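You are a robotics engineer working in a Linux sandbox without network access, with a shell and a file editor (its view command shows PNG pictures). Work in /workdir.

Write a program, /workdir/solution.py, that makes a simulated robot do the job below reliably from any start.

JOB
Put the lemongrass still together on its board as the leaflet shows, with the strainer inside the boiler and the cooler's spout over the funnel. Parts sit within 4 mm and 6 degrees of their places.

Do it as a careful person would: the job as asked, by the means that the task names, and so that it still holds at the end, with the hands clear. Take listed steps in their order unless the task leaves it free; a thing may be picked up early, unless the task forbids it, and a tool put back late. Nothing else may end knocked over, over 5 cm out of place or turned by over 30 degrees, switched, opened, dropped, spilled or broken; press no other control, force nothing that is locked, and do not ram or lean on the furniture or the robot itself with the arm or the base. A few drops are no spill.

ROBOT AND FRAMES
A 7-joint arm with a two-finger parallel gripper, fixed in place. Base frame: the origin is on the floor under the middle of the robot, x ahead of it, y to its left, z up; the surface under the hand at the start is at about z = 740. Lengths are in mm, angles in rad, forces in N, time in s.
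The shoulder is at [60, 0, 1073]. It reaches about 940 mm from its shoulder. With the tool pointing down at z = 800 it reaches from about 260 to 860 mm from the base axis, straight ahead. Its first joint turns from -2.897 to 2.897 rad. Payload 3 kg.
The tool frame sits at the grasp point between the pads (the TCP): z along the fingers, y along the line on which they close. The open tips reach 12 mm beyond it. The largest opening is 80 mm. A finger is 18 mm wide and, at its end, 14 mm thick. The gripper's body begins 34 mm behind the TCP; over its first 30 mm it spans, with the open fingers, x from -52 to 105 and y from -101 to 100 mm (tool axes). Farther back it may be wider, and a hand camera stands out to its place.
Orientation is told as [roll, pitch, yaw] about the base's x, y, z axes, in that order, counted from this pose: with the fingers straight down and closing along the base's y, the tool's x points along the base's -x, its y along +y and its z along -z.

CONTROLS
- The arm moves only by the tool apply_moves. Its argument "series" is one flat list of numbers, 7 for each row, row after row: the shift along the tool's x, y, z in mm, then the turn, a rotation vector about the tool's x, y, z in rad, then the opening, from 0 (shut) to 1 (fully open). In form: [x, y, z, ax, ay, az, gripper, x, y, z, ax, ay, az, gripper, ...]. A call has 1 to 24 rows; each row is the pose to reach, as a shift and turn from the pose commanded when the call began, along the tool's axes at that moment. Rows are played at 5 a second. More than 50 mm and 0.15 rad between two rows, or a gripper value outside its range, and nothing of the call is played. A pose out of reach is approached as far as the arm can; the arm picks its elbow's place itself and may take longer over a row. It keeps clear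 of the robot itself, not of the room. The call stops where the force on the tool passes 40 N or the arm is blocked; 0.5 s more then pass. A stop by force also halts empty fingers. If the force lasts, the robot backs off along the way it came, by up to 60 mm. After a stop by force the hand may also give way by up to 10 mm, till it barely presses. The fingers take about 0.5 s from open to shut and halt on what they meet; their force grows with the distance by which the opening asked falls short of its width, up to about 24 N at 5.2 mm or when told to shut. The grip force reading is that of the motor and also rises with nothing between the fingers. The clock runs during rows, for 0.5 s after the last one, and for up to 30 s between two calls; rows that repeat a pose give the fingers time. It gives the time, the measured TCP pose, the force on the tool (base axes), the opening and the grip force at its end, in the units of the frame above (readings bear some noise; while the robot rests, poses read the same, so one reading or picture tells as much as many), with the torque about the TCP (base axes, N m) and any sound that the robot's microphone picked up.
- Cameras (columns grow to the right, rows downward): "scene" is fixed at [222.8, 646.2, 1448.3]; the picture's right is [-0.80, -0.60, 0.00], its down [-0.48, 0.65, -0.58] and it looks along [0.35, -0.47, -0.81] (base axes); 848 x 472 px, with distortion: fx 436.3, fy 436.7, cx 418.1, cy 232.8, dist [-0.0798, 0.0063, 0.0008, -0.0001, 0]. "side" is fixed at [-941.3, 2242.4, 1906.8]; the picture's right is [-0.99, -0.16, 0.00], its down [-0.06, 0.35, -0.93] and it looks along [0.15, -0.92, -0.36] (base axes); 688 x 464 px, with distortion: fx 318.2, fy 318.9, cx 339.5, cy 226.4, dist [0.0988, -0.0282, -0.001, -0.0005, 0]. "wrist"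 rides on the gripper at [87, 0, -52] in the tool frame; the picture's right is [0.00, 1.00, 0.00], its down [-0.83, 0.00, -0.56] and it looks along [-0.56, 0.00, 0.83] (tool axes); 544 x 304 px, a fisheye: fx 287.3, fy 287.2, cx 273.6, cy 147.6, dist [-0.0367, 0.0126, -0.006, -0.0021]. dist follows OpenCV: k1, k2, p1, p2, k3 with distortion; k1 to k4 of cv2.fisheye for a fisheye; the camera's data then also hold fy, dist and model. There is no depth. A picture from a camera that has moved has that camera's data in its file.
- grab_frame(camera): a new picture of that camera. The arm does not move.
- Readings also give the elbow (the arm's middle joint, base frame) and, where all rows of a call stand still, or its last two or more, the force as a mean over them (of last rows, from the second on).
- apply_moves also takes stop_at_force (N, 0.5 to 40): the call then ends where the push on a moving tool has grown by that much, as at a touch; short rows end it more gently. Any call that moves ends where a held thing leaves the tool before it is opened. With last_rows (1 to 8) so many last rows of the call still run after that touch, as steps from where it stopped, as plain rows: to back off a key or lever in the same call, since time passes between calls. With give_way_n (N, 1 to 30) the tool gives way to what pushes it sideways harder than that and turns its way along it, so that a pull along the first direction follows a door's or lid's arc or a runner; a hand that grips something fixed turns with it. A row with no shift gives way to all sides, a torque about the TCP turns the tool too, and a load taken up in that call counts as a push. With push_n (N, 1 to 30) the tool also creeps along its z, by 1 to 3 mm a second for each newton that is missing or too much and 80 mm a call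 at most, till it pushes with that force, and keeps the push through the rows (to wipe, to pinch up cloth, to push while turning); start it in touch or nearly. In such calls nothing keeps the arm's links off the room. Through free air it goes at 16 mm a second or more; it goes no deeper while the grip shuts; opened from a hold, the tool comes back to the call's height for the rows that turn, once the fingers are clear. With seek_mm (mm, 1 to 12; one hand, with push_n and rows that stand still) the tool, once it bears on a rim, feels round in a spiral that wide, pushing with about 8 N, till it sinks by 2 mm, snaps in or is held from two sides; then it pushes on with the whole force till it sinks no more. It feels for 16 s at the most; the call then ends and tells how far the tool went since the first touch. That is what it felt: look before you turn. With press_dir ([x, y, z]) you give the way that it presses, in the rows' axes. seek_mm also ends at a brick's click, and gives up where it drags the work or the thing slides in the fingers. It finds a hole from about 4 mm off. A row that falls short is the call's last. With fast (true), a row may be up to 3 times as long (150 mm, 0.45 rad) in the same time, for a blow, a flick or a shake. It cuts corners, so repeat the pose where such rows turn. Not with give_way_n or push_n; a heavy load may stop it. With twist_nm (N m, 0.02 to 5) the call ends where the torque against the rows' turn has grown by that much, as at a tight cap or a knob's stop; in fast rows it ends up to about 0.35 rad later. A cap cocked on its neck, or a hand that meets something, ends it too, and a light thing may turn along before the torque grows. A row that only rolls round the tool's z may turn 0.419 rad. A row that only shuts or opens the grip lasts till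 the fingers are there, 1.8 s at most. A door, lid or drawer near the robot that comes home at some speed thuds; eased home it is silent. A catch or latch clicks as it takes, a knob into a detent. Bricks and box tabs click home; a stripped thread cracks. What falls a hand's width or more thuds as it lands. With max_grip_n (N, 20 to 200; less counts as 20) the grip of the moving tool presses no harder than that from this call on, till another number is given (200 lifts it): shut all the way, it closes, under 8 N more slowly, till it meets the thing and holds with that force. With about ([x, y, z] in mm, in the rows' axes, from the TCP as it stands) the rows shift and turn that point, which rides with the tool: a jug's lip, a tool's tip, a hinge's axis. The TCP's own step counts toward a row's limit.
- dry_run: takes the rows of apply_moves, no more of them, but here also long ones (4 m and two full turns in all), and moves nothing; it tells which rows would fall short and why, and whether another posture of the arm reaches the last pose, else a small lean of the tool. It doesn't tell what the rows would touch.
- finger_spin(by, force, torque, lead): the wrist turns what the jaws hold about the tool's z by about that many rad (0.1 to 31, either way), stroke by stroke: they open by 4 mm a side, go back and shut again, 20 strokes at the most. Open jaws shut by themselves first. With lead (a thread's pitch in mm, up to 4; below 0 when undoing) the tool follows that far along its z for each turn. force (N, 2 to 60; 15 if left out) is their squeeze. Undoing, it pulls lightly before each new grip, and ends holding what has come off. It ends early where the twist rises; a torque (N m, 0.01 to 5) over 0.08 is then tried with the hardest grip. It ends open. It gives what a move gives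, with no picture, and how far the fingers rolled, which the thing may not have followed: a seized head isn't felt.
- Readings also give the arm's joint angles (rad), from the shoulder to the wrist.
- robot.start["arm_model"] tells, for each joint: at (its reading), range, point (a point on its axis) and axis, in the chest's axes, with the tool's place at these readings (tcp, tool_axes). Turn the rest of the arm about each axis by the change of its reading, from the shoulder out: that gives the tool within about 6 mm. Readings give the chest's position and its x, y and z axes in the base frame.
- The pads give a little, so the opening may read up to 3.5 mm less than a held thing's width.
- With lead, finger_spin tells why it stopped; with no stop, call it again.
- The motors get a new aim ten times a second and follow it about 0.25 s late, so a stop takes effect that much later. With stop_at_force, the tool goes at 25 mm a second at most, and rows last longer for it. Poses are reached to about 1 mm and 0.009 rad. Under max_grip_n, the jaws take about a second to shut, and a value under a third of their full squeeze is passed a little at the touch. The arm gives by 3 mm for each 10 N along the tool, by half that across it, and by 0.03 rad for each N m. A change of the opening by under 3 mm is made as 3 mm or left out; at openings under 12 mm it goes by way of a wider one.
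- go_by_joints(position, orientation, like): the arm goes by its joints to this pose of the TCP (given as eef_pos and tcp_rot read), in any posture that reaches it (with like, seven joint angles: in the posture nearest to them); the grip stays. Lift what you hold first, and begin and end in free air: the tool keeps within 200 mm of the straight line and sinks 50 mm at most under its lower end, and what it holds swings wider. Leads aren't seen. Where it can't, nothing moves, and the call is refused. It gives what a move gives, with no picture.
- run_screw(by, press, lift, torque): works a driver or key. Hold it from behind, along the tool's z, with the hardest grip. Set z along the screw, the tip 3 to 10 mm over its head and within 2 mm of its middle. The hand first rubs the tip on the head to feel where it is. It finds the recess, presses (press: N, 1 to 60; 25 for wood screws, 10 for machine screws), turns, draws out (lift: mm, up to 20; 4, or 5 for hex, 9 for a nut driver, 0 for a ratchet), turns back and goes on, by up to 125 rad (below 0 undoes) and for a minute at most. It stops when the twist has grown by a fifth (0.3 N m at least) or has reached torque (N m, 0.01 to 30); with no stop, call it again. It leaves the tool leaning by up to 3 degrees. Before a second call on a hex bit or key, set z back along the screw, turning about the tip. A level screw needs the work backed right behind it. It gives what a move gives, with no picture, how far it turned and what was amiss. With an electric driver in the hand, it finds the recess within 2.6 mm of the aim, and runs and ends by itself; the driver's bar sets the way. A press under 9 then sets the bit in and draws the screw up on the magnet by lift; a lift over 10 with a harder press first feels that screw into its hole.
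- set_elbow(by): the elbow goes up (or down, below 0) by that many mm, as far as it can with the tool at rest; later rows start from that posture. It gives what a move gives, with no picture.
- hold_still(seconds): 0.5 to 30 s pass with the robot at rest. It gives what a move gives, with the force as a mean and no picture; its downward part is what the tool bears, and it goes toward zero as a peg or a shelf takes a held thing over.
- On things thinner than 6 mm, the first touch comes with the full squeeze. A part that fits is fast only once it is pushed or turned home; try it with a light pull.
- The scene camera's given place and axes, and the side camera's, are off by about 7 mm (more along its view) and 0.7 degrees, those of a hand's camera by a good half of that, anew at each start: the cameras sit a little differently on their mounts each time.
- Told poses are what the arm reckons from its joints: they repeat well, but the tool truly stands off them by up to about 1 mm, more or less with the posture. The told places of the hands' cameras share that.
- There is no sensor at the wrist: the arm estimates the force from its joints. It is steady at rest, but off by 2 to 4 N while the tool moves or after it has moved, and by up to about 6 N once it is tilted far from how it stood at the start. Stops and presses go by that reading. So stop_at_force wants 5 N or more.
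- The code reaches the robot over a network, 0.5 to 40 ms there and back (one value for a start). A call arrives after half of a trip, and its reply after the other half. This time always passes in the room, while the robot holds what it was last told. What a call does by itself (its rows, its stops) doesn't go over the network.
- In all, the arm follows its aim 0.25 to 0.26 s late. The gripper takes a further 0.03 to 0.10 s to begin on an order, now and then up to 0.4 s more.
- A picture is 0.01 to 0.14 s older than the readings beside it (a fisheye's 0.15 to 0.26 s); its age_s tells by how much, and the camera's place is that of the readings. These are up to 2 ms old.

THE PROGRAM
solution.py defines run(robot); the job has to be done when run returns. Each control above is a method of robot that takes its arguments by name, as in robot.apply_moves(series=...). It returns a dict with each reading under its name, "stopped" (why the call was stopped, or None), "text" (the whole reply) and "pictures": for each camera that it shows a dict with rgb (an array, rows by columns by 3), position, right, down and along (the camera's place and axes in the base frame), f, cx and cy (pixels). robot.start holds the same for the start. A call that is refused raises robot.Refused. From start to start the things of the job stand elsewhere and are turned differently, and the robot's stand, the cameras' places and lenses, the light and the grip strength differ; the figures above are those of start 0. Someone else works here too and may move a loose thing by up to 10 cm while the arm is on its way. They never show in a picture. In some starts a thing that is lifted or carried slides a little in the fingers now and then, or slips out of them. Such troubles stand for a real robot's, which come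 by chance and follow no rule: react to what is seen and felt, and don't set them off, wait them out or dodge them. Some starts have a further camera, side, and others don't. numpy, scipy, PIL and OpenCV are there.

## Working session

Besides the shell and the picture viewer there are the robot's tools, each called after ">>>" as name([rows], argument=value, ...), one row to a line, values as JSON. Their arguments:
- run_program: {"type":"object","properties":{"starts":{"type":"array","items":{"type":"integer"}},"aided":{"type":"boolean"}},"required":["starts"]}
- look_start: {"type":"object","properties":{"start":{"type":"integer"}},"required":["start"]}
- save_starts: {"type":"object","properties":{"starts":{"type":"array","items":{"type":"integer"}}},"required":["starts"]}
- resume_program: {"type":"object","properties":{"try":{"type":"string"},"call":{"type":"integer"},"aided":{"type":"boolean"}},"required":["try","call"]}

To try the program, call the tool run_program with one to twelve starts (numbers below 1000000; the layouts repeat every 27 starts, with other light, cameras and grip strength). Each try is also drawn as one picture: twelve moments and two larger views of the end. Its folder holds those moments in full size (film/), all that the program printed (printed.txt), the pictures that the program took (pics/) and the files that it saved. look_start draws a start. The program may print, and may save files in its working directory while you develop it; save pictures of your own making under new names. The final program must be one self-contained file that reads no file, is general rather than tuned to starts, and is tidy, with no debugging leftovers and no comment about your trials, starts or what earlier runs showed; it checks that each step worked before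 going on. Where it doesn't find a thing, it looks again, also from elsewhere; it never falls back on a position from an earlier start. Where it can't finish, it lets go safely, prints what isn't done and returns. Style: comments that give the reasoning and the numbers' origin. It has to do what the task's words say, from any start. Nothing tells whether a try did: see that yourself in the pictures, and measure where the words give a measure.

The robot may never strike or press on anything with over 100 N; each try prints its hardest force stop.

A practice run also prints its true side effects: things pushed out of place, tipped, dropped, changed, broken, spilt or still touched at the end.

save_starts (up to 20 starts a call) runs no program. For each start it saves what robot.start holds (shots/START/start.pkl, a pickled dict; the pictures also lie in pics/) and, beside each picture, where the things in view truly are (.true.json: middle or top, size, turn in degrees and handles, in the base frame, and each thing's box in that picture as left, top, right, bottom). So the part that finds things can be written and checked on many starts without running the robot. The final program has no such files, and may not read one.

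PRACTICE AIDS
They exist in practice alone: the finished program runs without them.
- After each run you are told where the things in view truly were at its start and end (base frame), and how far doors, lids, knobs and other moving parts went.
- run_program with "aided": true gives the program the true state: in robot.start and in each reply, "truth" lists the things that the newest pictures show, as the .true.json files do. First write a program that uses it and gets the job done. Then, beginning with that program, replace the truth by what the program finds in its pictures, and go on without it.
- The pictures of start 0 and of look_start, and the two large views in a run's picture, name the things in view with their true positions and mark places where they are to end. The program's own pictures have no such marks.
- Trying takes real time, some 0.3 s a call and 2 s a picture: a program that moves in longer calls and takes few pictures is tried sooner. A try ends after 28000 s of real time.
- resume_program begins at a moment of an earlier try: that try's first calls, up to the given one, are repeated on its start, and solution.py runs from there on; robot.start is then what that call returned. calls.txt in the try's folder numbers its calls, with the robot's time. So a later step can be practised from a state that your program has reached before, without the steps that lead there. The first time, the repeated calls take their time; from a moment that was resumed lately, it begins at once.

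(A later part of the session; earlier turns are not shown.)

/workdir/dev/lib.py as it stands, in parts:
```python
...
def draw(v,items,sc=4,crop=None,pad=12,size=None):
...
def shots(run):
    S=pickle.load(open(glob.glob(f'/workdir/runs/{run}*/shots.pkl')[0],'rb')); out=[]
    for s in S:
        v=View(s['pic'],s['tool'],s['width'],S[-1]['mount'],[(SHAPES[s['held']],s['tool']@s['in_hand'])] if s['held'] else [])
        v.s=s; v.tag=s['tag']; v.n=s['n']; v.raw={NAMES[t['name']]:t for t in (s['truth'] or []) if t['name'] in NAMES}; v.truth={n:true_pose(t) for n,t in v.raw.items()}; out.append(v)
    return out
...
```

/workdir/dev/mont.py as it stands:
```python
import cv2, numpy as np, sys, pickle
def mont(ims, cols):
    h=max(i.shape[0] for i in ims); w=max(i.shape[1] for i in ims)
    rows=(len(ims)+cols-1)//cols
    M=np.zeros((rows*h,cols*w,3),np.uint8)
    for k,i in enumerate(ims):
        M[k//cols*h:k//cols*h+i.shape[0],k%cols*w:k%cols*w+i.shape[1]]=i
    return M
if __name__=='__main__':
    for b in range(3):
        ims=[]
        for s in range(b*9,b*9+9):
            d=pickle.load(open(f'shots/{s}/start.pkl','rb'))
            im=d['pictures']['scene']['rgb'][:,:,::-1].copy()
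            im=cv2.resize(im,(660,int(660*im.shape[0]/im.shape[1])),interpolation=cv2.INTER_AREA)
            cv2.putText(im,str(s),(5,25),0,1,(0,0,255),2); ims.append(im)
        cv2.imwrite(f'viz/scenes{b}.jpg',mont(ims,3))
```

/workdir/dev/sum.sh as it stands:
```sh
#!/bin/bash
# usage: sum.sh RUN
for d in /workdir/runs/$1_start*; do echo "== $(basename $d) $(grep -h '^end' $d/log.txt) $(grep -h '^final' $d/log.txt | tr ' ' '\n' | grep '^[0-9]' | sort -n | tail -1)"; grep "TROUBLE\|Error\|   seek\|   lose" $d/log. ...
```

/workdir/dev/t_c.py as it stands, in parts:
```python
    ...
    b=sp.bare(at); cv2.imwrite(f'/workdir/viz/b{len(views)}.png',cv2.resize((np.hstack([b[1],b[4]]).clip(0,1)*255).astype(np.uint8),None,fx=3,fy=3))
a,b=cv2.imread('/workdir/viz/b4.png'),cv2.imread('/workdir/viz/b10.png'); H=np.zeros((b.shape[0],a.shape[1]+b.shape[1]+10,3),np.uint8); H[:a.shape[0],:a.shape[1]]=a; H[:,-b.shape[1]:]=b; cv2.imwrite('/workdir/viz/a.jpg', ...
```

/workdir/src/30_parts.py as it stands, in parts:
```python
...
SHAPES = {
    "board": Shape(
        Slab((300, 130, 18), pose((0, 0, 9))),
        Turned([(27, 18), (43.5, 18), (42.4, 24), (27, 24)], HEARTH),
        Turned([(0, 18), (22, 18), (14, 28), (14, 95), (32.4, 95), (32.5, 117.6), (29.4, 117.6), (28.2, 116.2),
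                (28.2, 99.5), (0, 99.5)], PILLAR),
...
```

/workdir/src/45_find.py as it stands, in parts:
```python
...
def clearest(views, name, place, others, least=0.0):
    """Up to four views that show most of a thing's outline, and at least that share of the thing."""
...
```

>>> run_program(starts=[9,15,18,20,21,22,24,25,26], aided=true)

```text
start 9: the program ran to its end; ended at 1527 s after 753 calls; force stops 0; side effects: still bottle is still touched; picture: runs/025_start9/film.png
truly, at the start (base frame, mm): still board middle [496.0, 194.0, 799.0], turned 149.0 degrees; spirit lamp middle [301.0, 302.0, 758.0], turned -83.0 degrees; black pot stand middle [136.0, 532.0, 764.0], turned -9.0 degrees; copper boiler middle [353.0, 473.0, 780.0], turned -47.0 degrees; lemongrass strainer middle [204.0, 337.0, 771.0], turned -30.0 degrees; copper dome middle [565.0, 360.0, 781.0], turned -40.0 degrees; amber bottle middle [610.0, 5.0, 769.0], turned -14.0 degrees; small funnel middle [558.0, -56.0, 758.0], turned 170.0 degrees; copper cooler middle [659.0, -98.0, 791.0], turned -121.0 degrees; copper pipe middle [673.0, 255.0, 769.0], turned -18.0 degrees; thermometer middle [820.0, 22.0, 760.0], turned -49.0 degrees
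truly, at the end (base frame, mm): still board middle [496.0, 194.0, 799.0], turned 149.0 degrees; black pot stand middle [570.0, 151.0, 782.0], turned -10.0 degrees; copper boiler middle [571.0, 150.0, 839.0], turned -66.0 degrees; copper dome middle [571.0, 151.0, 902.0], turned -44.0 degrees; amber bottle middle [654.0, 141.0, 790.0], turned -31.0 degrees; small funnel middle [558.0, -56.0, 758.0], turned 170.0 degrees; copper cooler middle [659.0, -98.0, 791.0], turned -121.0 degrees; copper pipe middle [673.0, 255.0, 769.0], turned -18.0 degrees; drilled block middle [820.0, 75.0, 748.0], turned -49.0 degrees; leaflet middle [832.0, 403.0, 873.0], turned -51.0 degrees
crash
5 8

start 15: the program ran to its end; ended at 616 s after 334 calls; force stops 0; side effects: none; picture: runs/025_start15/film.png
truly, at the start (base frame, mm): still board middle [518.0, 469.0, 799.0], turned -42.0 degrees; spirit lamp middle [352.0, 442.0, 758.0], turned -49.0 degrees; black pot stand middle [224.0, 485.0, 764.0], turned 52.0 degrees; copper boiler middle [305.0, 609.0, 780.0], turned 37.0 degrees; lemongrass strainer middle [381.0, 353.0, 771.0], turned -6.0 degrees; copper dome middle [396.0, 734.0, 781.0], turned 122.0 degrees; amber bottle middle [700.0, 310.0, 769.0], turned 38.0 degrees; small funnel middle [770.0, 282.0, 758.0], turned 120.0 degrees; copper cooler middle [628.0, 161.0, 791.0], turned 163.0 degrees; copper pipe middle [892.0, 177.0, 773.0], turned -28.0 degrees; thermometer middle [712.0, 109.0, 756.0], turned 126.0 degrees
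truly, at the end (base frame, mm): still board middle [596.0, 476.0, 799.0], turned -40.0 degrees; spirit lamp middle [531.0, 530.0, 776.0], turned -44.0 degrees; black pot stand middle [531.0, 531.0, 782.0], turned 56.0 degrees; copper boiler middle [531.0, 533.0, 839.0], turned 42.0 degrees; lemongrass strainer middle [531.0, 534.0, 870.0], turned -1.0 degrees; copper dome middle [531.0, 533.0, 902.0], turned 127.0 degrees; amber bottle middle [682.0, 405.0, 787.0], turned 28.0 degrees; small funnel middle [683.0, 404.0, 819.0], turned -114.0 degrees; copper cooler middle [644.0, 436.0, 891.0], turned -41.0 degrees; copper pipe middle [579.0, 492.0, 958.0], turned -40.0 degrees; thermometer middle [547.0, 519.0, 991.0], turned 131.0 degrees; leaflet middle [803.0, 539.0, 873.0], turned -51.0 degrees
10 1

start 18: the program ran to its end; ended at 680 s after 353 calls; force stops 0; side effects: none; picture: runs/025_start18/film.png
truly, at the start (base frame, mm): still board middle [626.0, 397.0, 799.0], turned 133.0 degrees; spirit lamp middle [180.0, 596.0, 758.0], turned -70.0 degrees; black pot stand middle [303.0, 449.0, 764.0], turned -93.0 degrees; copper boiler middle [438.0, 327.0, 780.0], turned 89.0 degrees; lemongrass strainer middle [395.0, 544.0, 771.0], turned 166.0 degrees; copper dome middle [464.0, 719.0, 781.0], turned 103.0 degrees; amber bottle middle [579.0, 181.0, 769.0], turned 132.0 degrees; small funnel middle [531.0, 244.0, 758.0], turned -26.0 degrees; copper cooler middle [744.0, -60.0, 791.0], turned -164.0 degrees; copper pipe middle [830.0, -23.0, 769.0], turned 129.0 degrees; thermometer middle [655.0, 171.0, 756.0], turned 39.0 degrees
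truly, at the end (base frame, mm): still board middle [626.0, 397.0, 799.0], turned 133.0 degrees; black pot stand middle [684.0, 334.0, 782.0], turned -108.0 degrees; copper boiler middle [684.0, 335.0, 839.0], turned 87.0 degrees; lemongrass strainer middle [684.0, 335.0, 870.0], turned 165.0 degrees; copper dome middle [684.0, 334.0, 902.0], turned 102.0 degrees; amber bottle middle [549.0, 477.0, 787.0], turned -6.0 degrees; small funnel middle [549.0, 477.0, 819.0], turned -43.0 degrees; copper cooler middle [583.0, 443.0, 891.0], turned 134.0 degrees; copper pipe middle [641.0, 380.0, 958.0], turned 133.0 degrees; thermometer middle [669.0, 351.0, 991.0], turned 37.0 degrees; leaflet middle [835.0, 501.0, 873.0], turned -37.0 degrees
10 1

start 20: the program ran to its end; ended at 1728 s after 759 calls; force stops 0; side effects: none; picture: runs/025_start20/film.png
truly, at the start (base frame, mm): still board middle [341.0, 431.0, 799.0], turned -51.0 degrees; spirit lamp middle [339.0, 774.0, 758.0], turned 67.0 degrees; black pot stand middle [9.0, 590.0, 764.0], turned 33.0 degrees; copper boiler middle [195.0, 645.0, 780.0], turned 21.0 degrees; lemongrass strainer middle [62.0, 747.0, 771.0], turned 81.0 degrees; copper dome middle [188.0, 838.0, 781.0], turned 37.0 degrees; amber bottle middle [202.0, 383.0, 769.0], turned -163.0 degrees; small funnel middle [343.0, 225.0, 758.0], turned 32.0 degrees; copper cooler middle [477.0, 178.0, 791.0], turned 174.0 degrees; copper pipe middle [499.0, 477.0, 769.0], turned -11.0 degrees; thermometer middle [700.0, 344.0, 756.0], turned -87.0 degrees; leaflet middle [615.0, 626.0, 873.0], turned -41.0 degrees
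truly, at the end (base frame, mm): still board middle [341.0, 431.0, 799.0], turned -51.0 degrees; spirit lamp middle [288.0, 496.0, 776.0], turned 30.0 degrees; black pot stand middle [288.0, 496.0, 782.0], turned 28.0 degrees; copper boiler middle [287.0, 496.0, 839.0], turned 15.0 degrees; lemongrass strainer middle [287.0, 496.0, 870.0], turned 75.0 degrees; copper dome middle [288.0, 496.0, 902.0], turned 31.0 degrees; amber bottle middle [411.0, 343.0, 787.0], turned -39.0 degrees; small funnel middle [411.0, 342.0, 819.0], turned -49.0 degrees; copper cooler middle [381.0, 381.0, 891.0], turned -51.0 degrees; copper pipe middle [199.0, 742.0, 747.0], turned -42.0 degrees; thermometer middle [700.0, 344.0, 756.0], turned -87.0 degrees; leaflet middle [615.0, 626.0, 873.0], turned -41.0 degrees
crash
8 8

start 21: the program ran to its end; ended at 665 s after 341 calls; force stops 0; side effects: none; picture: runs/025_start21/film.png
truly, at the start (base frame, mm): still board middle [574.0, -139.0, 799.0], turned -90.0 degrees; spirit lamp middle [449.0, -82.0, 758.0], turned 146.0 degrees; black pot stand middle [423.0, 55.0, 764.0], turned 85.0 degrees; copper boiler middle [631.0, 107.0, 780.0], turned 3.0 degrees; lemongrass strainer middle [387.0, 248.0, 771.0], turned 37.0 degrees; copper dome middle [793.0, 251.0, 781.0], turned 136.0 degrees; amber bottle middle [355.0, -49.0, 769.0], turned -78.0 degrees; small funnel middle [365.0, -415.0, 758.0], turned -40.0 degrees; copper cooler middle [421.0, -253.0, 791.0], turned -27.0 degrees; copper pipe middle [397.0, -580.0, 769.0], turned -80.0 degrees; thermometer middle [707.0, -204.0, 756.0], turned 2.0 degrees; drilled block middle [585.0, -450.0, 748.0], turned -90.0 degrees
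truly, at the end (base frame, mm): still board middle [574.0, -139.0, 799.0], turned -90.0 degrees; spirit lamp middle [575.0, -54.0, 776.0], turned 131.0 degrees; black pot stand middle [575.0, -54.0, 782.0], turned 115.0 degrees; copper boiler middle [575.0, -55.0, 839.0], turned 3.0 degrees; lemongrass strainer middle [576.0, -56.0, 870.0], turned 40.0 degrees; copper dome middle [575.0, -55.0, 902.0], turned 136.0 degrees; amber bottle middle [575.0, -252.0, 787.0], turned -105.0 degrees; small funnel middle [575.0, -251.0, 819.0], turned -57.0 degrees; copper cooler middle [574.0, -203.0, 891.0], turned -91.0 degrees; copper pipe middle [575.0, -117.0, 958.0], turned -90.0 degrees; thermometer middle [576.0, -76.0, 991.0], turned 2.0 degrees; leaflet middle [876.0, -205.0, 873.0], turned -89.0 degrees
10 1

start 22: the program ran to its end; ended at 770 s after 374 calls; force stops 0; side effects: none; picture: runs/025_start22/film.png
truly, at the start (base frame, mm): still board middle [716.0, -143.0, 799.0], turned 3.0 degrees; spirit lamp middle [807.0, 115.0, 758.0], turned -116.0 degrees; black pot stand middle [676.0, 302.0, 764.0], turned -59.0 degrees; copper boiler middle [639.0, 125.0, 780.0], turned -97.0 degrees; lemongrass strainer middle [895.0, 208.0, 771.0], turned -58.0 degrees; copper dome middle [806.0, 9.0, 781.0], turned 77.0 degrees; amber bottle middle [501.0, -130.0, 769.0], turned 99.0 degrees; small funnel middle [654.0, -355.0, 762.0], turned -84.0 degrees; copper cooler middle [546.0, -468.0, 791.0], turned -144.0 degrees; copper pipe middle [824.0, -391.0, 769.0], turned -91.0 degrees; thermometer middle [567.0, -272.0, 756.0], turned -147.0 degrees
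truly, at the end (base frame, mm): still board middle [716.0, -143.0, 799.0], turned 3.0 degrees; black pot stand middle [632.0, -147.0, 782.0], turned -134.0 degrees; copper boiler middle [632.0, -146.0, 839.0], turned -96.0 degrees; copper dome middle [632.0, -147.0, 902.0], turned 80.0 degrees; amber bottle middle [828.0, -137.0, 787.0], turned -122.0 degrees; small funnel middle [829.0, -137.0, 819.0], turned 174.0 degrees; copper cooler middle [780.0, -139.0, 891.0], turned 2.0 degrees; copper pipe middle [694.0, -144.0, 958.0], turned 4.0 degrees; thermometer middle [653.0, -146.0, 991.0], turned -144.0 degrees; leaflet middle [993.0, -142.0, 873.0], turned -89.0 degrees; drilled block middle [693.0, -391.0, 748.0], turned -84.0 degrees
10 2

start 24: the program ran to its end; ended at 584 s after 296 calls; force stops 0; side effects: none; picture: runs/025_start24/film.png
truly, at the start (base frame, mm): still board middle [517.0, 308.0, 799.0], turned 152.0 degrees; spirit lamp middle [430.0, 593.0, 758.0], turned -66.0 degrees; black pot stand middle [241.0, 566.0, 764.0], turned 150.0 degrees; copper boiler middle [566.0, 535.0, 780.0], turned -147.0 degrees; lemongrass strainer middle [356.0, 667.0, 771.0], turned 142.0 degrees; copper dome middle [481.0, 712.0, 781.0], turned -88.0 degrees; amber bottle middle [663.0, 135.0, 769.0], turned -54.0 degrees; small funnel middle [646.0, 393.0, 758.0], turned -16.0 degrees; copper cooler middle [804.0, 27.0, 791.0], turned 37.0 degrees; copper pipe middle [770.0, 420.0, 769.0], turned -17.0 degrees; thermometer middle [751.0, 306.0, 756.0], turned -71.0 degrees
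truly, at the end (base frame, mm): still board middle [517.0, 308.0, 799.0], turned 152.0 degrees; black pot stand middle [592.0, 268.0, 782.0], turned 153.0 degrees; copper boiler middle [592.0, 268.0, 839.0], turned -145.0 degrees; copper dome middle [592.0, 268.0, 902.0], turned -87.0 degrees; amber bottle middle [418.0, 362.0, 787.0], turned 107.0 degrees; small funnel middle [418.0, 362.0, 819.0], turned 106.0 degrees; copper cooler middle [461.0, 338.0, 891.0], turned 152.0 degrees; copper pipe middle [536.0, 298.0, 958.0], turned 152.0 degrees; thermometer middle [572.0, 279.0, 991.0], turned -55.0 degrees
10 0

start 25: the program ran to its end; ended at 1735 s after 823 calls; force stops 0; side effects: none; picture: runs/025_start25/film.png
truly, at the start (base frame, mm): still board middle [570.0, 220.0, 799.0], turned -41.0 degrees; spirit lamp middle [456.0, 128.0, 758.0], turned -64.0 degrees; black pot stand middle [238.0, 476.0, 764.0], turned -32.0 degrees; copper boiler middle [378.0, 378.0, 780.0], turned 60.0 degrees; lemongrass strainer middle [390.0, 643.0, 771.0], turned -7.0 degrees; copper dome middle [488.0, 558.0, 781.0], turned -23.0 degrees; amber bottle middle [544.0, 37.0, 769.0], turned -37.0 degrees; small funnel middle [721.0, 323.0, 758.0], turned -21.0 degrees; copper cooler middle [813.0, -133.0, 791.0], turned 0.0 degrees; copper pipe middle [892.0, 107.0, 773.0], turned -14.0 degrees; thermometer middle [627.0, -49.0, 756.0], turned -166.0 degrees
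truly, at the end (base frame, mm): still board middle [570.0, 220.0, 799.0], turned -41.0 degrees; spirit lamp middle [507.0, 277.0, 776.0], turned -75.0 degrees; black pot stand middle [507.0, 276.0, 782.0], turned -28.0 degrees; copper boiler middle [508.0, 277.0, 839.0], turned 64.0 degrees; lemongrass strainer middle [509.0, 278.0, 870.0], turned -1.0 degrees; copper dome middle [508.0, 278.0, 902.0], turned -19.0 degrees; amber bottle middle [654.0, 147.0, 787.0], turned -31.0 degrees; small funnel middle [653.0, 147.0, 819.0], turned 89.0 degrees; copper cooler middle [615.0, 177.0, 891.0], turned -48.0 degrees; copper pipe middle [555.0, 234.0, 965.0], turned -40.0 degrees; thermometer middle [627.0, -49.0, 756.0], turned -166.0 degrees; leaflet middle [873.0, 394.0, 873.0], turned -46.0 degrees
crash
8 8

start 26: the program ran to its end; ended at 584 s after 299 calls; force stops 0; side effects: none; picture: runs/025_start26/film.png
truly, at the start (base frame, mm): still board middle [451.0, 244.0, 799.0], turned -147.0 degrees; spirit lamp middle [282.0, 331.0, 758.0], turned 3.0 degrees; black pot stand middle [102.0, 557.0, 764.0], turned 102.0 degrees; copper boiler middle [219.0, 454.0, 780.0], turned 50.0 degrees; lemongrass strainer middle [416.0, 717.0, 771.0], turned 104.0 degrees; copper dome middle [422.0, 460.0, 781.0], turned -131.0 degrees; amber bottle middle [576.0, 172.0, 769.0], turned 139.0 degrees; small funnel middle [755.0, 290.0, 758.0], turned 164.0 degrees; copper cooler middle [616.0, -71.0, 791.0], turned 24.0 degrees; copper pipe middle [758.0, 139.0, 773.0], turned -48.0 degrees; thermometer middle [538.0, 109.0, 756.0], turned 12.0 degrees; leaflet middle [613.0, 518.0, 873.0], turned -42.0 degrees
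truly, at the end (base frame, mm): still board middle [451.0, 244.0, 799.0], turned -147.0 degrees; black pot stand middle [521.0, 291.0, 782.0], turned 105.0 degrees; copper boiler middle [521.0, 292.0, 839.0], turned 53.0 degrees; lemongrass strainer middle [521.0, 293.0, 870.0], turned 92.0 degrees; copper dome middle [522.0, 293.0, 902.0], turned -127.0 degrees; amber bottle middle [356.0, 184.0, 787.0], turned 66.0 degrees; small funnel middle [355.0, 184.0, 819.0], turned 123.0 degrees; copper cooler middle [398.0, 210.0, 891.0], turned -148.0 degrees; copper pipe middle [469.0, 258.0, 958.0], turned -146.0 degrees; thermometer middle [503.0, 281.0, 991.0], turned 15.0 degrees
10 0
```

```bash
cd /workdir; dev/sum.sh 025 150 8
```

```text
== 025_start15 end 10 t 616.5 cpu 59 2.0
TROUBLE 50 the lamp's seat is not where it was (454.5 526.0 801.2)
   lose 72 board err (-78.0 -6.6 -0.3) yaw -1.7 tilt 0/0
   seek 84 board 0.71 err (-0.3 0.3 -0.0) yaw 0.1 tilt 0/0
== 025_start18 end 10 t 679.7 cpu 55 2.0
TROUBLE 252 the pipe's seat is not where it was (639.3 377.2 983.8)
== 025_start20 end 8 t 1727.9 cpu 199 
TROUBLE 258  6: the held thing left the tool; the  (465.7 475.3 864.5)
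   seek 294 pipe 0.44 mid (498.7 483.8 748.1) true (500.0 484.0 747.0) tilt 89/90
   lose 328 pipe mid (135.9 692.3 747.5) true (137.0 692.0 747.0) tilt 89/90
TROUBLE 328 the pipe did not stay where it was put (136.4 697.1 834.5)
   seek 372 pipe 0.50 mid (136.3 691.3 747.7) true (137.0 692.0 747.0) tilt 89/90
   lose 393 pipe mid (136.1 691.8 748.0) true (185.0 709.0 747.0) tilt 88/90
TROUBLE 395 the pipe could not be taken: things are not where they were (137.6 696.3 836.7)
   seek 432 pipe 0.52 mid (184.4 708.2 747.7) true (185.0 709.0 747.0) tilt 90/90
== 025_start21 end 10 t 664.6 cpu 70 1.4
   lose 87 boiler err (53.5 -79.8 -0.3) tilt 0/0
TROUBLE 89 the boiler could not be taken: things are not where they were (630.1 107.5 895.3)
   seek 126 boiler 0.73 err (-0.2 0.1 0.0) tilt 0/0
== 025_start22 end 10 t 769.6 cpu 85 1.2
TROUBLE 47  4: the held thing left the tool; the  (806.8 116.7 787.6)
   seek 71 lamp 0.87 err (0.2 0.7 0.0) tilt 0/0
TROUBLE 102  4: the held thing left the tool; the  (699.2 343.3 802.5)
   seek 139 stand 0.80 err (-0.5 1.3 0.0) tilt 0/0
== 025_start24 end 10 t 584.0 cpu 55 1.4
== 025_start25 end 8 t 1734.5 cpu 341 
TROUBLE 214 the bottle's seat is not where it was (657.3 147.5 826.8)
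   lose 327 pipe err (103.0 196.3 21.8) yaw 63.6 tilt 99/0
TROUBLE 327 the pipe is not where it was (811.3 209.5 1008.2)
   seek 400 pipe 0.32 err (-146.1 373.8 19.7) yaw -120.5 tilt 105/0
   lose 408 pipe err (-146.1 373.8 19.7) yaw -120.5 tilt 105/0
TROUBLE 408 the pipe is not where it was (688.1 284.7 1003.9)
   seek 479 pipe 0.35 err (-82.3 428.0 11.6) yaw 146.8 tilt 98/0
   lose 485 pipe err (-84.1 427.3 12.9) yaw 144.1 tilt 101/0
== 025_start26 end 10 t 584.5 cpu 62 1.7
== 025_start9 end 5 t 1527.1 cpu 139 
TROUBLE 157  12: the held thing left the tool; the (698.0 145.8 924.9)
   seek 204 bottle 0.68 mid (653.5 140.7 764.9) true (654.0 141.0 765.0) tilt 79/79
TROUBLE 389 there is no clear way for the arm (659.9 136.7 795.5)
TROUBLE 459 there is no clear way for the arm (663.6 136.4 793.2)
TROUBLE 521 there is no clear way for the arm (660.1 139.7 796.6)
TROUBLE 585 there is no clear way for the arm (660.8 137.0 795.0)
TROUBLE 639 there is no clear way for the arm (659.3 140.4 796.1)
TROUBLE 699 there is no clear way for the arm (662.0 138.7 795.8)
```

```bash
cd /workdir; echo S9; sed -n '/^bottle call/,$p' runs/025_start9/log.txt | grep -v unwind | cut -c1-170 | head -62
```

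```text
S9
bottle call 145 t 290.6 cost 4.9 lean 20 pitch 20 width 19
   locate 148 bottle True 0.69 moved (0.5 0.3 -0.0) err (0.2 -0.4 0.2) tilt 0/0
   locate 150 bottle True 0.79 moved (-0.0 0.2 -0.0) err (0.2 -0.2 0.2) tilt 0/0
   hand 156  0.80 slid (0.1 -0.2 -0.2) (-0.1 0.0 -0.1) err (0.5 0.8 0.1) tilt 0/0 w 18.2
      call 157 t 310.8 heard: thud|stopped in row 12: the held thing left the tool; the commanded pose is now the measured one F [-0.5, -1.6, 1.0] w 0.0
TROUBLE 157 the arm stopped short (stopped in row 12: the held thing left the tool; the (698.0 145.8 924.9)
   locate 189 board True 0.72 moved (0.5 0.1 0.0) err (-0.1 -0.0 -0.0) yaw 0.0 tilt 0/0
   examine 189 dome False 0.39 misfit 1.0 0.3 err (0.2 0.0 -0.5) tilt 0/0
   examine 189 strainer False nan misfit 0.2 0.0 err (1.1 0.4 -0.0) tilt 0/0
   examine 189 boiler False 0.43 misfit 1.1 0.4 err (0.5 0.2 -0.1) tilt 0/0
   examine 189 stand False 0.29 misfit 3.8 1.8 err (-0.3 1.3 -3.5) tilt 2/0
   examine 189 lamp False nan misfit 1.6 0.0 err (0.7 0.9 -0.0) tilt 0/0
   seek 204 bottle 0.68 mid (653.5 140.7 764.9) true (654.0 141.0 765.0) tilt 79/79
dome call 204 t 427.7 cost 4.1 lean 0 pitch 0 width 24
   locate 207 dome True 0.63 moved (0.5 0.2 -0.0) err (0.7 0.2 -0.5) tilt 0/0
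   locate 209 dome True 0.64 moved (-0.2 0.4 -0.0) err (0.5 0.6 -0.5) tilt 0/0
   hand 215  0.76 slid (-0.4 -0.1 -0.0) (-0.0 0.0 -0.0) err (1.1 0.2 -0.3) tilt 0/0 w 24.7
   aside
   hand 219  0.46 slid (0.2 0.2 2.8) (-0.1 0.0 0.0) err (1.1 0.1 -0.6) tilt 0/0 w 23.9
      call 222 t 464.9 stopped in row 10: force F [-1.1, 0.0, 1.8] w 23.9
   lower -0.7
   locate 226 dome True 0.66 moved (-0.8 -0.6 -0.0) err (0.2 -0.4 -0.0) tilt 0/0
   rel (292.2 -198.9 0.0) yaw 168
strainer call 226 t 468.9 cost 3.2 lean 0 pitch 0 width 12
   locate 228 strainer True 0.63 moved (-0.2 -0.2 0.0) err (0.9 0.2 -0.0) tilt 0/0
   locate 230 strainer True 0.72 moved (-0.2 -0.3 0.0) err (0.7 -0.1 -0.0) tilt 0/0
   hand 236  0.73 slid (-0.1 0.1 0.1) (-0.0 -0.2 -0.0) err (0.6 0.2 0.2) tilt 0/0 w 11.4
   aside
   hand 240  0.54 slid (-0.1 0.1 -0.2) (0.0 0.3 0.0) err (1.3 -0.2 0.2) tilt 0/0 w 11.4
      call 243 t 494.7 stopped in row 10: force F [-0.9, 1.3, 1.1] w 11.4
   lower -0.2
   locate 247 strainer True 0.73 moved (0.3 -0.4 -0.0) err (1.5 -0.6 -0.0) tilt 0/0
   rel (110.6 -205.4 0.0) yaw -180
boiler call 247 t 498.6 cost 1.7 lean 0 pitch 0 width 55
   locate 249 boiler True 0.80 moved (0.2 -0.3 0.0) err (0.6 -0.1 -0.1) tilt 0/0
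   locate 251 boiler True 0.82 moved (0.3 0.7 0.0) err (0.9 0.7 -0.1) tilt 0/0
   hand 257  0.77 slid (0.2 -0.2 0.3) (-0.0 -0.0 0.0) err (0.1 -0.5 -0.1) tilt 0/0 w 55.9
   aside
   hand 260  0.68 slid (-0.1 -0.0 -0.1) (-0.0 -0.0 0.0) err (0.2 -0.8 -0.3) tilt 0/0 w 55.9
      call 263 t 523.8 stopped in row 9: force F [-1.4, 0.7, -4.2] w 55.9
   lower -0.4
   locate 267 boiler True 0.73 moved (0.2 0.8 0.0) err (1.1 -0.4 0.0) tilt 0/0
   rel (383.7 -42.5 0.0) yaw 163
   study 277 stand 0.41 err (-0.2 0.6 -0.9) tilt 0/0
stand call 277 t 550.7 cost 4.6 lean 0 pitch 0 width 3
   locate 281 stand True 0.41 moved (0.4 -0.2 0.0) err (0.2 0.4 -0.9) tilt 0/0
   locate 283 stand True 0.55 moved (-0.0 -0.3 0.0) err (0.2 0.1 -0.9) tilt 0/0
   hand 289  0.83 slid (0.1 -0.0 0.0) (0.1 -0.0 0.1) err (-0.9 0.4 -0.2) tilt 0/0 w 4.2
   hand 292  0.84 slid (-0.2 -0.3 0.1) (0.0 0.1 0.0) err (-0.2 0.0 -1.1) tilt 0/0 w 4.2
   locate 292 board True 0.54 moved (0.6 0.3 -0.0) err (0.5 0.3 -0.0) yaw -0.1 tilt 0/0
      call 295 t 581.5 stopped in row 10: force F [-0.5, 0.6, 2.7] w 4.2
   lower -1.0
   locate 299 stand True 0.51 moved (0.8 0.5 0.0) err (0.0 -0.1 -0.0) tilt 0/0
   rel (-85.6 -1.3 18.0) yaw -159
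boiler call 299 t 585.5 cost 1.8 lean 0 pitch 0 width 55
   locate 303 boiler True 0.76 moved (-0.6 -0.3 -0.0) err (0.5 -0.7 0.0) tilt 0/0
   locate 305 boiler True 0.78 moved (0.1 -0.1 0.0) err (0.6 -0.9 0.0) tilt 0/0
   hand 311  0.83 slid (-0.2 -0.1 -0.1) (-0.0 0.1 -0.0) err (-0.4 0.1 0.2) tilt 0/0 w 55.4
   hand 315  0.65 slid (-0.2 0.1 0.2) (0.0 0.1 -0.0) err (-0.5 0.5 1.0) tilt 0/0 w 55.1
   locate 315 stand True 0.57 moved (0.0 -0.5 0.0) err (0.1 -0.6 -0.0) tilt 0/0
      call 318 t 620.5 stopped in row 8: force F [-2.6, 2.4, -1.3] w 55.1
   lower 0.1
```

```bash
cd /workdir; echo S25; sed -n '/^bottle call/,$p' runs/025_start25/log.txt | grep -v "unwind\|examine.*True\|nan" | cut -c1-150 | head -75
```

```text
S25
bottle call 192 t 393.0 cost 3.7 lean 20 pitch 20 width 19
   locate 197 bottle True 0.42 moved (0.0 -0.3 -0.0) err (-0.9 1.2 0.6) tilt 0/0
   locate 199 bottle True 0.50 moved (-0.3 -0.0 -0.0) err (-1.2 1.2 0.6) tilt 0/0
   hand 205  0.90 slid (-0.2 0.0 -0.4) (-0.2 -0.3 0.0) err (-1.3 0.4 0.7) tilt 0/0 w 17.7
   hand 208  0.53 slid (0.1 -0.1 0.2) (0.2 0.2 0.0) err (-1.1 1.3 0.9) tilt 0/0 w 17.7
   locate 208 board False 0.20 moved (0.0 0.0 0.0) err (0.8 1.1 -0.3) yaw -0.1 tilt 0/0
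      call 211 t 425.3 stopped in row 4: force F [-1.8, -0.1, -0.4] w 17.7
   hand 212  0.59 slid (-0.1 -0.1 -0.1) (0.2 -0.1 -0.0) err (-0.5 1.1 0.5) tilt 0/0 w 17.7
   lower 5.8
   locate 214 board False 0.20 moved (0.0 0.0 0.0) err (0.8 1.1 -0.3) yaw -0.1 tilt 0/0
TROUBLE 214 the bottle's seat is not where it was (657.3 147.5 826.8)
   back
   hand 216  0.77 slid (0.2 0.3 0.4) (-0.1 -0.2 -0.0) err (-0.7 1.0 0.8) tilt 0/0 w 17.7
      call 219 t 435.1 stopped in row 9: force F [0.6, -0.6, 1.9] w 17.7
   lower -0.6
   locate 223 bottle True 0.43 moved (-0.3 0.1 0.0) err (-0.3 0.6 0.7) tilt 0/0
   rel (99.0 -155.1 0.0) yaw 5
   locate 248 board True 0.67 moved (-1.6 0.1 0.0) err (-0.9 1.2 -0.3) yaw -0.0 tilt 0/0
   examine 248 dome False 0.20 misfit 2.6 0.1 err (-0.8 0.7 -0.4) tilt 0/0
bottle call 248 t 490.1 cost 3.9 lean 20 pitch 20 width 19
   locate 250 bottle True 0.56 moved (0.0 -0.0 -0.0) err (-0.3 0.5 0.7) tilt 0/0
   locate 252 bottle True 0.59 moved (-0.0 0.1 -0.0) err (-0.3 0.7 0.7) tilt 0/0
   hand 258  0.78 slid (0.0 -0.1 -0.0) (-0.1 -0.1 -0.1) err (-0.1 0.3 0.3) tilt 0/0 w 17.3
   hand 261  0.58 slid (0.2 -0.0 -0.1) (0.1 0.1 -0.0) err (-0.7 1.2 1.0) tilt 0/0 w 17.3
   locate 261 board True 0.39 moved (-0.5 -0.2 -0.0) err (-1.4 1.0 -0.3) yaw -0.0 tilt 0/0
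      call 264 t 514.2 stopped in row 9: force F [-0.4, 0.0, 2.7] w 17.3
   lower 0.7
   locate 268 bottle True 0.55 moved (-1.2 0.9 -0.0) err (-2.0 1.4 -0.3) tilt 0/0
   rel (111.3 0.0 18.0) yaw 10
funnel call 268 t 518.1 cost 1.4 lean 0 pitch 0 width 40
   locate 270 funnel True 0.78 moved (0.1 0.2 0.0) err (-0.4 0.9 -0.1) tilt 0/0
   locate 272 funnel True 0.82 moved (0.0 0.1 0.0) err (-0.3 1.0 -0.1) tilt 0/0
   hand 278  0.71 slid (0.0 -0.2 0.1) (-0.1 -0.0 0.1) err (-0.6 0.4 0.4) tilt 0/1 w 40.1
   hand 282  0.67 slid (-0.3 0.0 -0.4) (-0.1 -0.1 -0.0) err (-0.0 0.6 1.1) tilt 0/1 w 40.1
   locate 282 bottle True 0.63 moved (0.1 -0.5 0.0) err (-1.9 0.9 -0.3) tilt 0/0
      call 285 t 545.8 stopped in row 8: force F [0.5, 0.7, 1.8] w 40.1
   lower 0.8
   locate 289 funnel True 0.76 moved (0.4 -0.2 0.0) err (-0.6 0.7 -0.3) tilt 0/0
   rel (110.5 -0.6 61.0) yaw 130
   study 304 cooler 0.64 err (0.2 1.5 0.0) yaw 4.7 tilt 0/0
cooler call 304 t 587.9 cost 0.3 lean 0 pitch 0 width 54
   locate 306 cooler True 0.68 moved (0.3 0.3 -0.0) err (0.5 1.7 -0.0) yaw 4.6 tilt 0/0
   locate 308 cooler True 0.71 moved (0.1 -0.1 -0.0) err (0.6 1.7 -0.0) yaw 4.6 tilt 0/0
   hand 314  0.76 slid (-0.3 -0.0 -0.2) (-0.0 -0.1 0.0) err (0.6 0.4 0.4) yaw 4.6 tilt 0/0 w 53.0
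   hand 318  0.51 slid (0.7 -0.1 0.6) (-0.0 0.3 -0.3) err (-0.5 0.6 0.3) yaw 5.2 tilt 0/0 w 53.0
   locate 318 board True 0.56 moved (0.6 0.3 -0.0) err (-0.8 1.3 -0.3) yaw -0.3 tilt 0/0
      call 321 t 619.0 stopped in row 11: force F [0.2, 2.1, 0.1] w 53.0
   lower -0.0
   locate 325 cooler True 0.67 moved (0.9 1.1 -0.0) err (-0.2 0.8 -0.3) yaw 4.8 tilt 0/0
   rel (39.1 1.2 100.0) yaw -5
   lose 327 pipe err (103.0 196.3 21.8) yaw 63.6 tilt 99/0
TROUBLE 327 the pipe is not where it was (811.3 209.5 1008.2)
   locate 351 board True 0.67 moved (-0.3 -0.1 0.0) err (-1.1 1.2 -0.3) yaw -0.0 tilt 0/0
   seek 400 pipe 0.32 err (-146.1 373.8 19.7) yaw -120.5 tilt 105/0
   lose 408 pipe err (-146.1 373.8 19.7) yaw -120.5 tilt 105/0
TROUBLE 408 the pipe is not where it was (688.1 284.7 1003.9)
   locate 431 board True 0.64 moved (0.1 0.1 0.0) err (-1.0 1.3 -0.3) yaw -0.0 tilt 0/0
   seek 479 pipe 0.35 err (-82.3 428.0 11.6) yaw 146.8 tilt 98/0
   study 485 pipe 0.32 err (-84.1 427.3 12.9) yaw 144.1 tilt 101/0
   lose 485 pipe err (-84.1 427.3 12.9) yaw 144.1 tilt 101/0
TROUBLE 485 the pipe cannot be reached (792.6 339.1 999.4)
   locate 512 board True 0.70 moved (-0.1 -0.1 -0.0) err (-1.2 1.2 -0.3) yaw 0.0 tilt 0/0
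   seek 558 pipe 0.34 err (-76.8 430.7 22.6) yaw 136.6 tilt 108/0
   study 562 pipe 0.35 err (-86.8 429.6 22.0) yaw 138.4 tilt 109/0
   lose 562 pipe err (-86.8 429.6 22.0) yaw 138.4 tilt 109/0
TROUBLE 562 the pipe cannot be reached (632.7 476.2 1005.5)
   locate 587 board True 0.68 moved (0.2 0.0 0.0) err (-1.0 1.2 -0.3) yaw -0.1 tilt 0/0
   seek 637 pipe 0.40 err (-88.4 429.9 21.4) yaw 139.8 tilt 113/0
   study 641 pipe 0.32 err (-96.5 439.6 22.3) yaw 140.1 tilt 115/0
   lose 641 pipe err (-96.5 439.6 22.3) yaw 140.1 tilt 115/0
TROUBLE 641 the pipe cannot be reached (657.9 410.3 1002.4)
   locate 665 board True 0.68 moved (-0.2 -0.0 0.0) err (-1.1 1.2 -0.3) yaw 0.0 tilt 0/0
   seek 712 pipe 0.33 err (-92.1 441.6 15.3) yaw 155.7 tilt 85/0
   lose 718 pipe err (-92.1 441.6 15.3) yaw 155.7 tilt 85/0
TROUBLE 718 the pipe is not where it was (780.7 354.5 1008.9)
```

```bash
cd /workdir; echo S9; sed -n '/^bottle call/,$p' runs/025_start9/log.txt | grep -v "unwind\|examine\|nan" | cut -c1-150 | sed -n '72,100p'; echo S20;  sed -n '/^pipe call/,$p' runs/025_start20/log.txt | grep -v "unwind\|examine\|locate.*board" | cut -c1-150 | head -48
```

```text
S9
   locate 348 dome True 0.64 moved (-0.0 0.1 -0.0) err (0.2 -0.4 -0.0) tilt 0/0
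   hand 354  0.73 slid (-0.2 0.3 -0.2) (0.0 -0.0 0.0) err (0.8 -0.3 0.3) tilt 0/0 w 24.7
   hand 357  0.58 slid (0.1 -0.1 -0.2) (-0.1 -0.0 0.0) err (0.3 -0.1 0.2) tilt 0/0 w 24.7
   locate 357 boiler True 0.66 moved (-0.3 0.4 -0.0) err (-0.1 1.0 -0.0) tilt 0/0
      call 360 t 692.2 stopped in row 9: force F [-1.7, 0.9, 2.9] w 24.4
   lower 0.3
   locate 364 dome True 0.66 moved (-0.2 -0.3 -0.0) err (-0.3 -0.3 -0.0) tilt 0/0
   rel (-86.4 -1.8 121.0) yaw 167
   study 375 bottle 0.62 mid (653.5 140.9 765.0) true (654.0 141.0 765.0) tilt 78/79
bottle call 375 t 719.9 cost 10.4 lean 22 pitch 100 width 39
   locate 381 bottle True 0.41 moved (0.5 -0.2 -0.0) mid (653.9 140.5 765.0) true (654.0 141.0 765.0) tilt 78/79
   locate 383 bottle True 0.52 moved (-2.5 1.3 0.0) mid (651.4 141.7 765.0) true (654.0 141.0 765.0) tilt 78/79
   hand 389  0.48 slid (0.2 -0.1 -0.3) (-0.1 0.4 -0.3) mid (651.3 141.2 790.1) true (653.0 140.0 790.0) tilt 79/79 w 38.5
   aside
TROUBLE 389 there is no clear way for the arm (659.9 136.7 795.5)
   back
   hand 391  0.61 slid (0.1 -0.1 -0.2) (-0.2 0.1 -0.2) mid (651.4 141.1 790.0) true (653.0 140.0 789.0) tilt 79/79 w 38.5
      call 394 t 762.0 stopped in row 8: force F [-2.2, 1.9, 2.6] w 38.5
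   lower 0.4
   locate 398 bottle True 0.47 moved (-0.5 -0.2 0.0) mid (651.2 141.2 764.8) true (653.0 141.0 765.0) tilt 79/79
   rel (-161.9 -35.4 -1.0) yaw -169
   locate 431 board True 0.73 moved (-0.2 -0.2 0.0) err (0.3 0.1 -0.0) yaw -0.0 tilt 0/0
   study 445 bottle 0.65 mid (653.2 140.2 764.8) true (653.0 141.0 765.0) tilt 79/79
bottle call 445 t 880.0 cost 12.4 lean 35 pitch 110 width 39
   locate 451 bottle True 0.66 moved (0.3 -0.0 0.0) mid (653.5 140.1 764.8) true (653.0 141.0 765.0) tilt 79/79
   locate 453 bottle True 0.63 moved (-0.1 0.1 -0.0) mid (653.5 140.2 764.8) true (653.0 141.0 765.0) tilt 79/79
   hand 459  0.74 slid (0.2 -0.0 -0.1) (0.0 -0.1 0.1) mid (653.5 140.1 789.4) true (653.0 140.0 789.0) tilt 79/80 w 38.5
   aside
TROUBLE 459 there is no clear way for the arm (663.6 136.4 793.2)
S20
pipe call 243 t 468.8 cost 2.1 lean 10 pitch 10 width 11
   locate 249 pipe True 0.69 moved (-1.4 0.2 0.0) err (-1.7 -0.7 0.0) yaw 0.3 tilt 0/0
   locate 251 pipe True 0.71 moved (-0.4 -0.1 0.0) err (-2.1 -0.8 0.0) yaw 0.4 tilt 0/0
   hand 257  0.30 slid (0.0 0.0 0.0) (0.0 0.0 0.0) err (-2.3 -0.1 0.2) yaw 0.4 tilt 0/2 w 10.9
      call 258 t 498.8 stopped in row 6: the held thing left the tool; the commanded pose is now the measured one F [1.4, 0.9, -1.2] w 0.0
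TROUBLE 258 the arm stopped short (stopped in row 6: the held thing left the tool; the  (465.7 475.3 864.5)
   seek 294 pipe 0.44 mid (498.7 483.8 748.1) true (500.0 484.0 747.0) tilt 89/90
   study 305 pipe 0.60 mid (498.9 484.2 747.5) true (500.0 484.0 747.0) tilt 89/90
pipe call 305 t 624.8 cost 9.5 lean 2 pitch 90 width 11
   locate 309 pipe True 0.71 moved (0.2 0.7 -0.0) mid (499.0 484.9 747.5) true (500.0 484.0 747.0) tilt 89/90
   locate 311 pipe True 0.70 moved (-0.1 -0.2 -0.0) mid (499.0 484.7 747.5) true (500.0 484.0 747.0) tilt 89/90
   hand 317  0.62 slid (0.1 -0.0 -0.2) (-0.0 0.0 0.0) mid (498.5 484.8 773.1) true (500.0 484.0 773.0) tilt 89/90 w 10.9
   aside
   hand 321  0.45 slid (0.1 0.0 0.3) (-0.0 0.2 0.0) mid (135.8 692.8 767.0) true (137.0 692.0 767.0) tilt 89/90 w 10.9
      call 324 t 664.4 stopped in row 10: force F [1.1, -0.1, -0.5] w 10.9
   lower 0.1
   locate 328 pipe False 0.29 moved (0.0 0.0 0.0) mid (135.9 692.3 747.5) true (137.0 692.0 747.0) tilt 89/90
   lose 328 pipe mid (135.9 692.3 747.5) true (137.0 692.0 747.0) tilt 89/90
TROUBLE 328 the pipe did not stay where it was put (136.4 697.1 834.5)
   seek 372 pipe 0.50 mid (136.3 691.3 747.7) true (137.0 692.0 747.0) tilt 89/90
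   study 385 pipe 0.62 mid (136.3 691.8 748.0) true (137.0 692.0 747.0) tilt 88/90
pipe call 385 t 817.2 cost 5.1 lean 2 pitch 90 width 11
   locate 391 pipe True 0.69 moved (-0.1 0.1 0.0) mid (136.1 691.8 748.0) true (137.0 692.0 747.0) tilt 88/90
   locate 393 pipe False 0.02 moved (0.0 0.0 0.0) mid (136.1 691.8 748.0) true (185.0 709.0 747.0) tilt 88/90
   lose 393 pipe mid (136.1 691.8 748.0) true (185.0 709.0 747.0) tilt 88/90
TROUBLE 395 the pipe could not be taken: things are not where they were (137.6 696.3 836.7)
   seek 432 pipe 0.52 mid (184.4 708.2 747.7) true (185.0 709.0 747.0) tilt 90/90
   study 443 pipe 0.50 mid (184.2 709.0 747.2) true (185.0 709.0 747.0) tilt 90/90
pipe call 443 t 970.0 cost 5.3 lean 1 pitch 90 width 11
   locate 448 pipe True 0.59 moved (0.4 0.4 -0.0) mid (184.5 709.4 747.2) true (185.0 709.0 747.0) tilt 90/90
   locate 450 pipe True 0.58 moved (-0.2 -0.2 -0.0) mid (184.3 709.2 747.2) true (185.0 709.0 747.0) tilt 90/90
   hand 456  0.54 slid (0.0 0.1 -0.0) (0.0 -0.0 0.1) mid (184.0 709.5 772.1) true (185.0 709.0 772.0) tilt 90/90 w 11.2
   aside
   hand 459  0.56 slid (0.0 -0.0 0.0) (0.0 -0.1 -0.0) mid (153.5 709.5 767.5) true (155.0 709.0 768.0) tilt 90/90 w 11.2
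      call 462 t 1004.0 stopped in row 10: force F [0.5, -0.2, -0.2] w 10.9
   lower -0.2
   locate 466 pipe False 0.28 moved (0.0 0.0 0.0) mid (153.6 710.0 747.2) true (155.0 710.0 747.0) tilt 90/90
   lose 466 pipe mid (153.6 710.0 747.2) true (155.0 710.0 747.0) tilt 90/90
TROUBLE 466 the pipe did not stay where it was put (156.2 718.0 834.3)
   seek 502 pipe 0.49 mid (153.6 709.6 748.1) true (155.0 710.0 747.0) tilt 89/90
   study 513 pipe 0.54 mid (153.7 710.0 747.9) true (155.0 710.0 747.0) tilt 88/90
pipe call 513 t 1132.8 cost 5.2 lean 2 pitch 90 width 11
   locate 518 pipe True 0.61 moved (-0.1 0.2 -0.0) mid (153.6 710.2 747.9) true (155.0 710.0 747.0) tilt 88/90
   locate 520 pipe True 0.68 moved (-0.1 -0.1 -0.0) mid (153.5 710.2 747.9) true (155.0 710.0 747.0) tilt 88/90
   hand 526  0.58 slid (0.1 0.1 -0.3) (0.0 0.0 0.1) mid (153.4 710.0 772.7) true (155.0 710.0 772.0) tilt 88/91 w 10.9
   aside
   hand 528  0.56 slid (0.2 -0.0 -0.3) (-0.0 -0.1 -0.0) mid (153.3 710.3 768.0) true (155.0 710.0 767.0) tilt 88/91 w 10.9
      call 531 t 1165.7 stopped in row 10: force F [1.4, -0.1, 0.0] w 10.9
```

```bash
cd /workdir/dev; cat > t_x.py <<'E'
from lib import *
V=shots('025_start25')
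W=[v for v in V if v.tag=='study cooler']
at=V[V.index(W[-1])+1].s['at']; T=W[0].truth['cooler']
others=[(SHAPES[n],p) for n,p in at.items() if n!='cooler']
ims=[draw(v,[(SHAPES['cooler'],at['cooler'],others)],size=330,pad=10) for v in W[:4]]
v=[v for v in V if v.n==208][0]; a=v.s['at']
ims.append(draw(v,[(SHAPES['board'],a['board'],[(SHAPES[n],p) for n,p in a.items()])],sc=1.2,crop=[0,0,544,304]))
S=[v for v in V if v.tag=='survey']; Tp=[v.truth['pipe'] for v in S if 'pipe' in v.truth][0]
oth=[(SHAPES[n],p) for n,p in at.items() if n not in('pipe','lamp','stand','boiler','dome','strainer','bottle','funnel')]
ims2=[draw(v,[(SHAPES['pipe'],Tp,oth)],size=330,pad=15) for v in clearest(S,'pipe',Tp,oth)]
print(len(S))
cv2.imwrite('/workdir/viz/a.jpg',mont(ims[:4]+ims2,4)); cv2.imwrite('/workdir/viz/b.jpg',ims[4])
E
python3 t_x.py
```

```text
32
```

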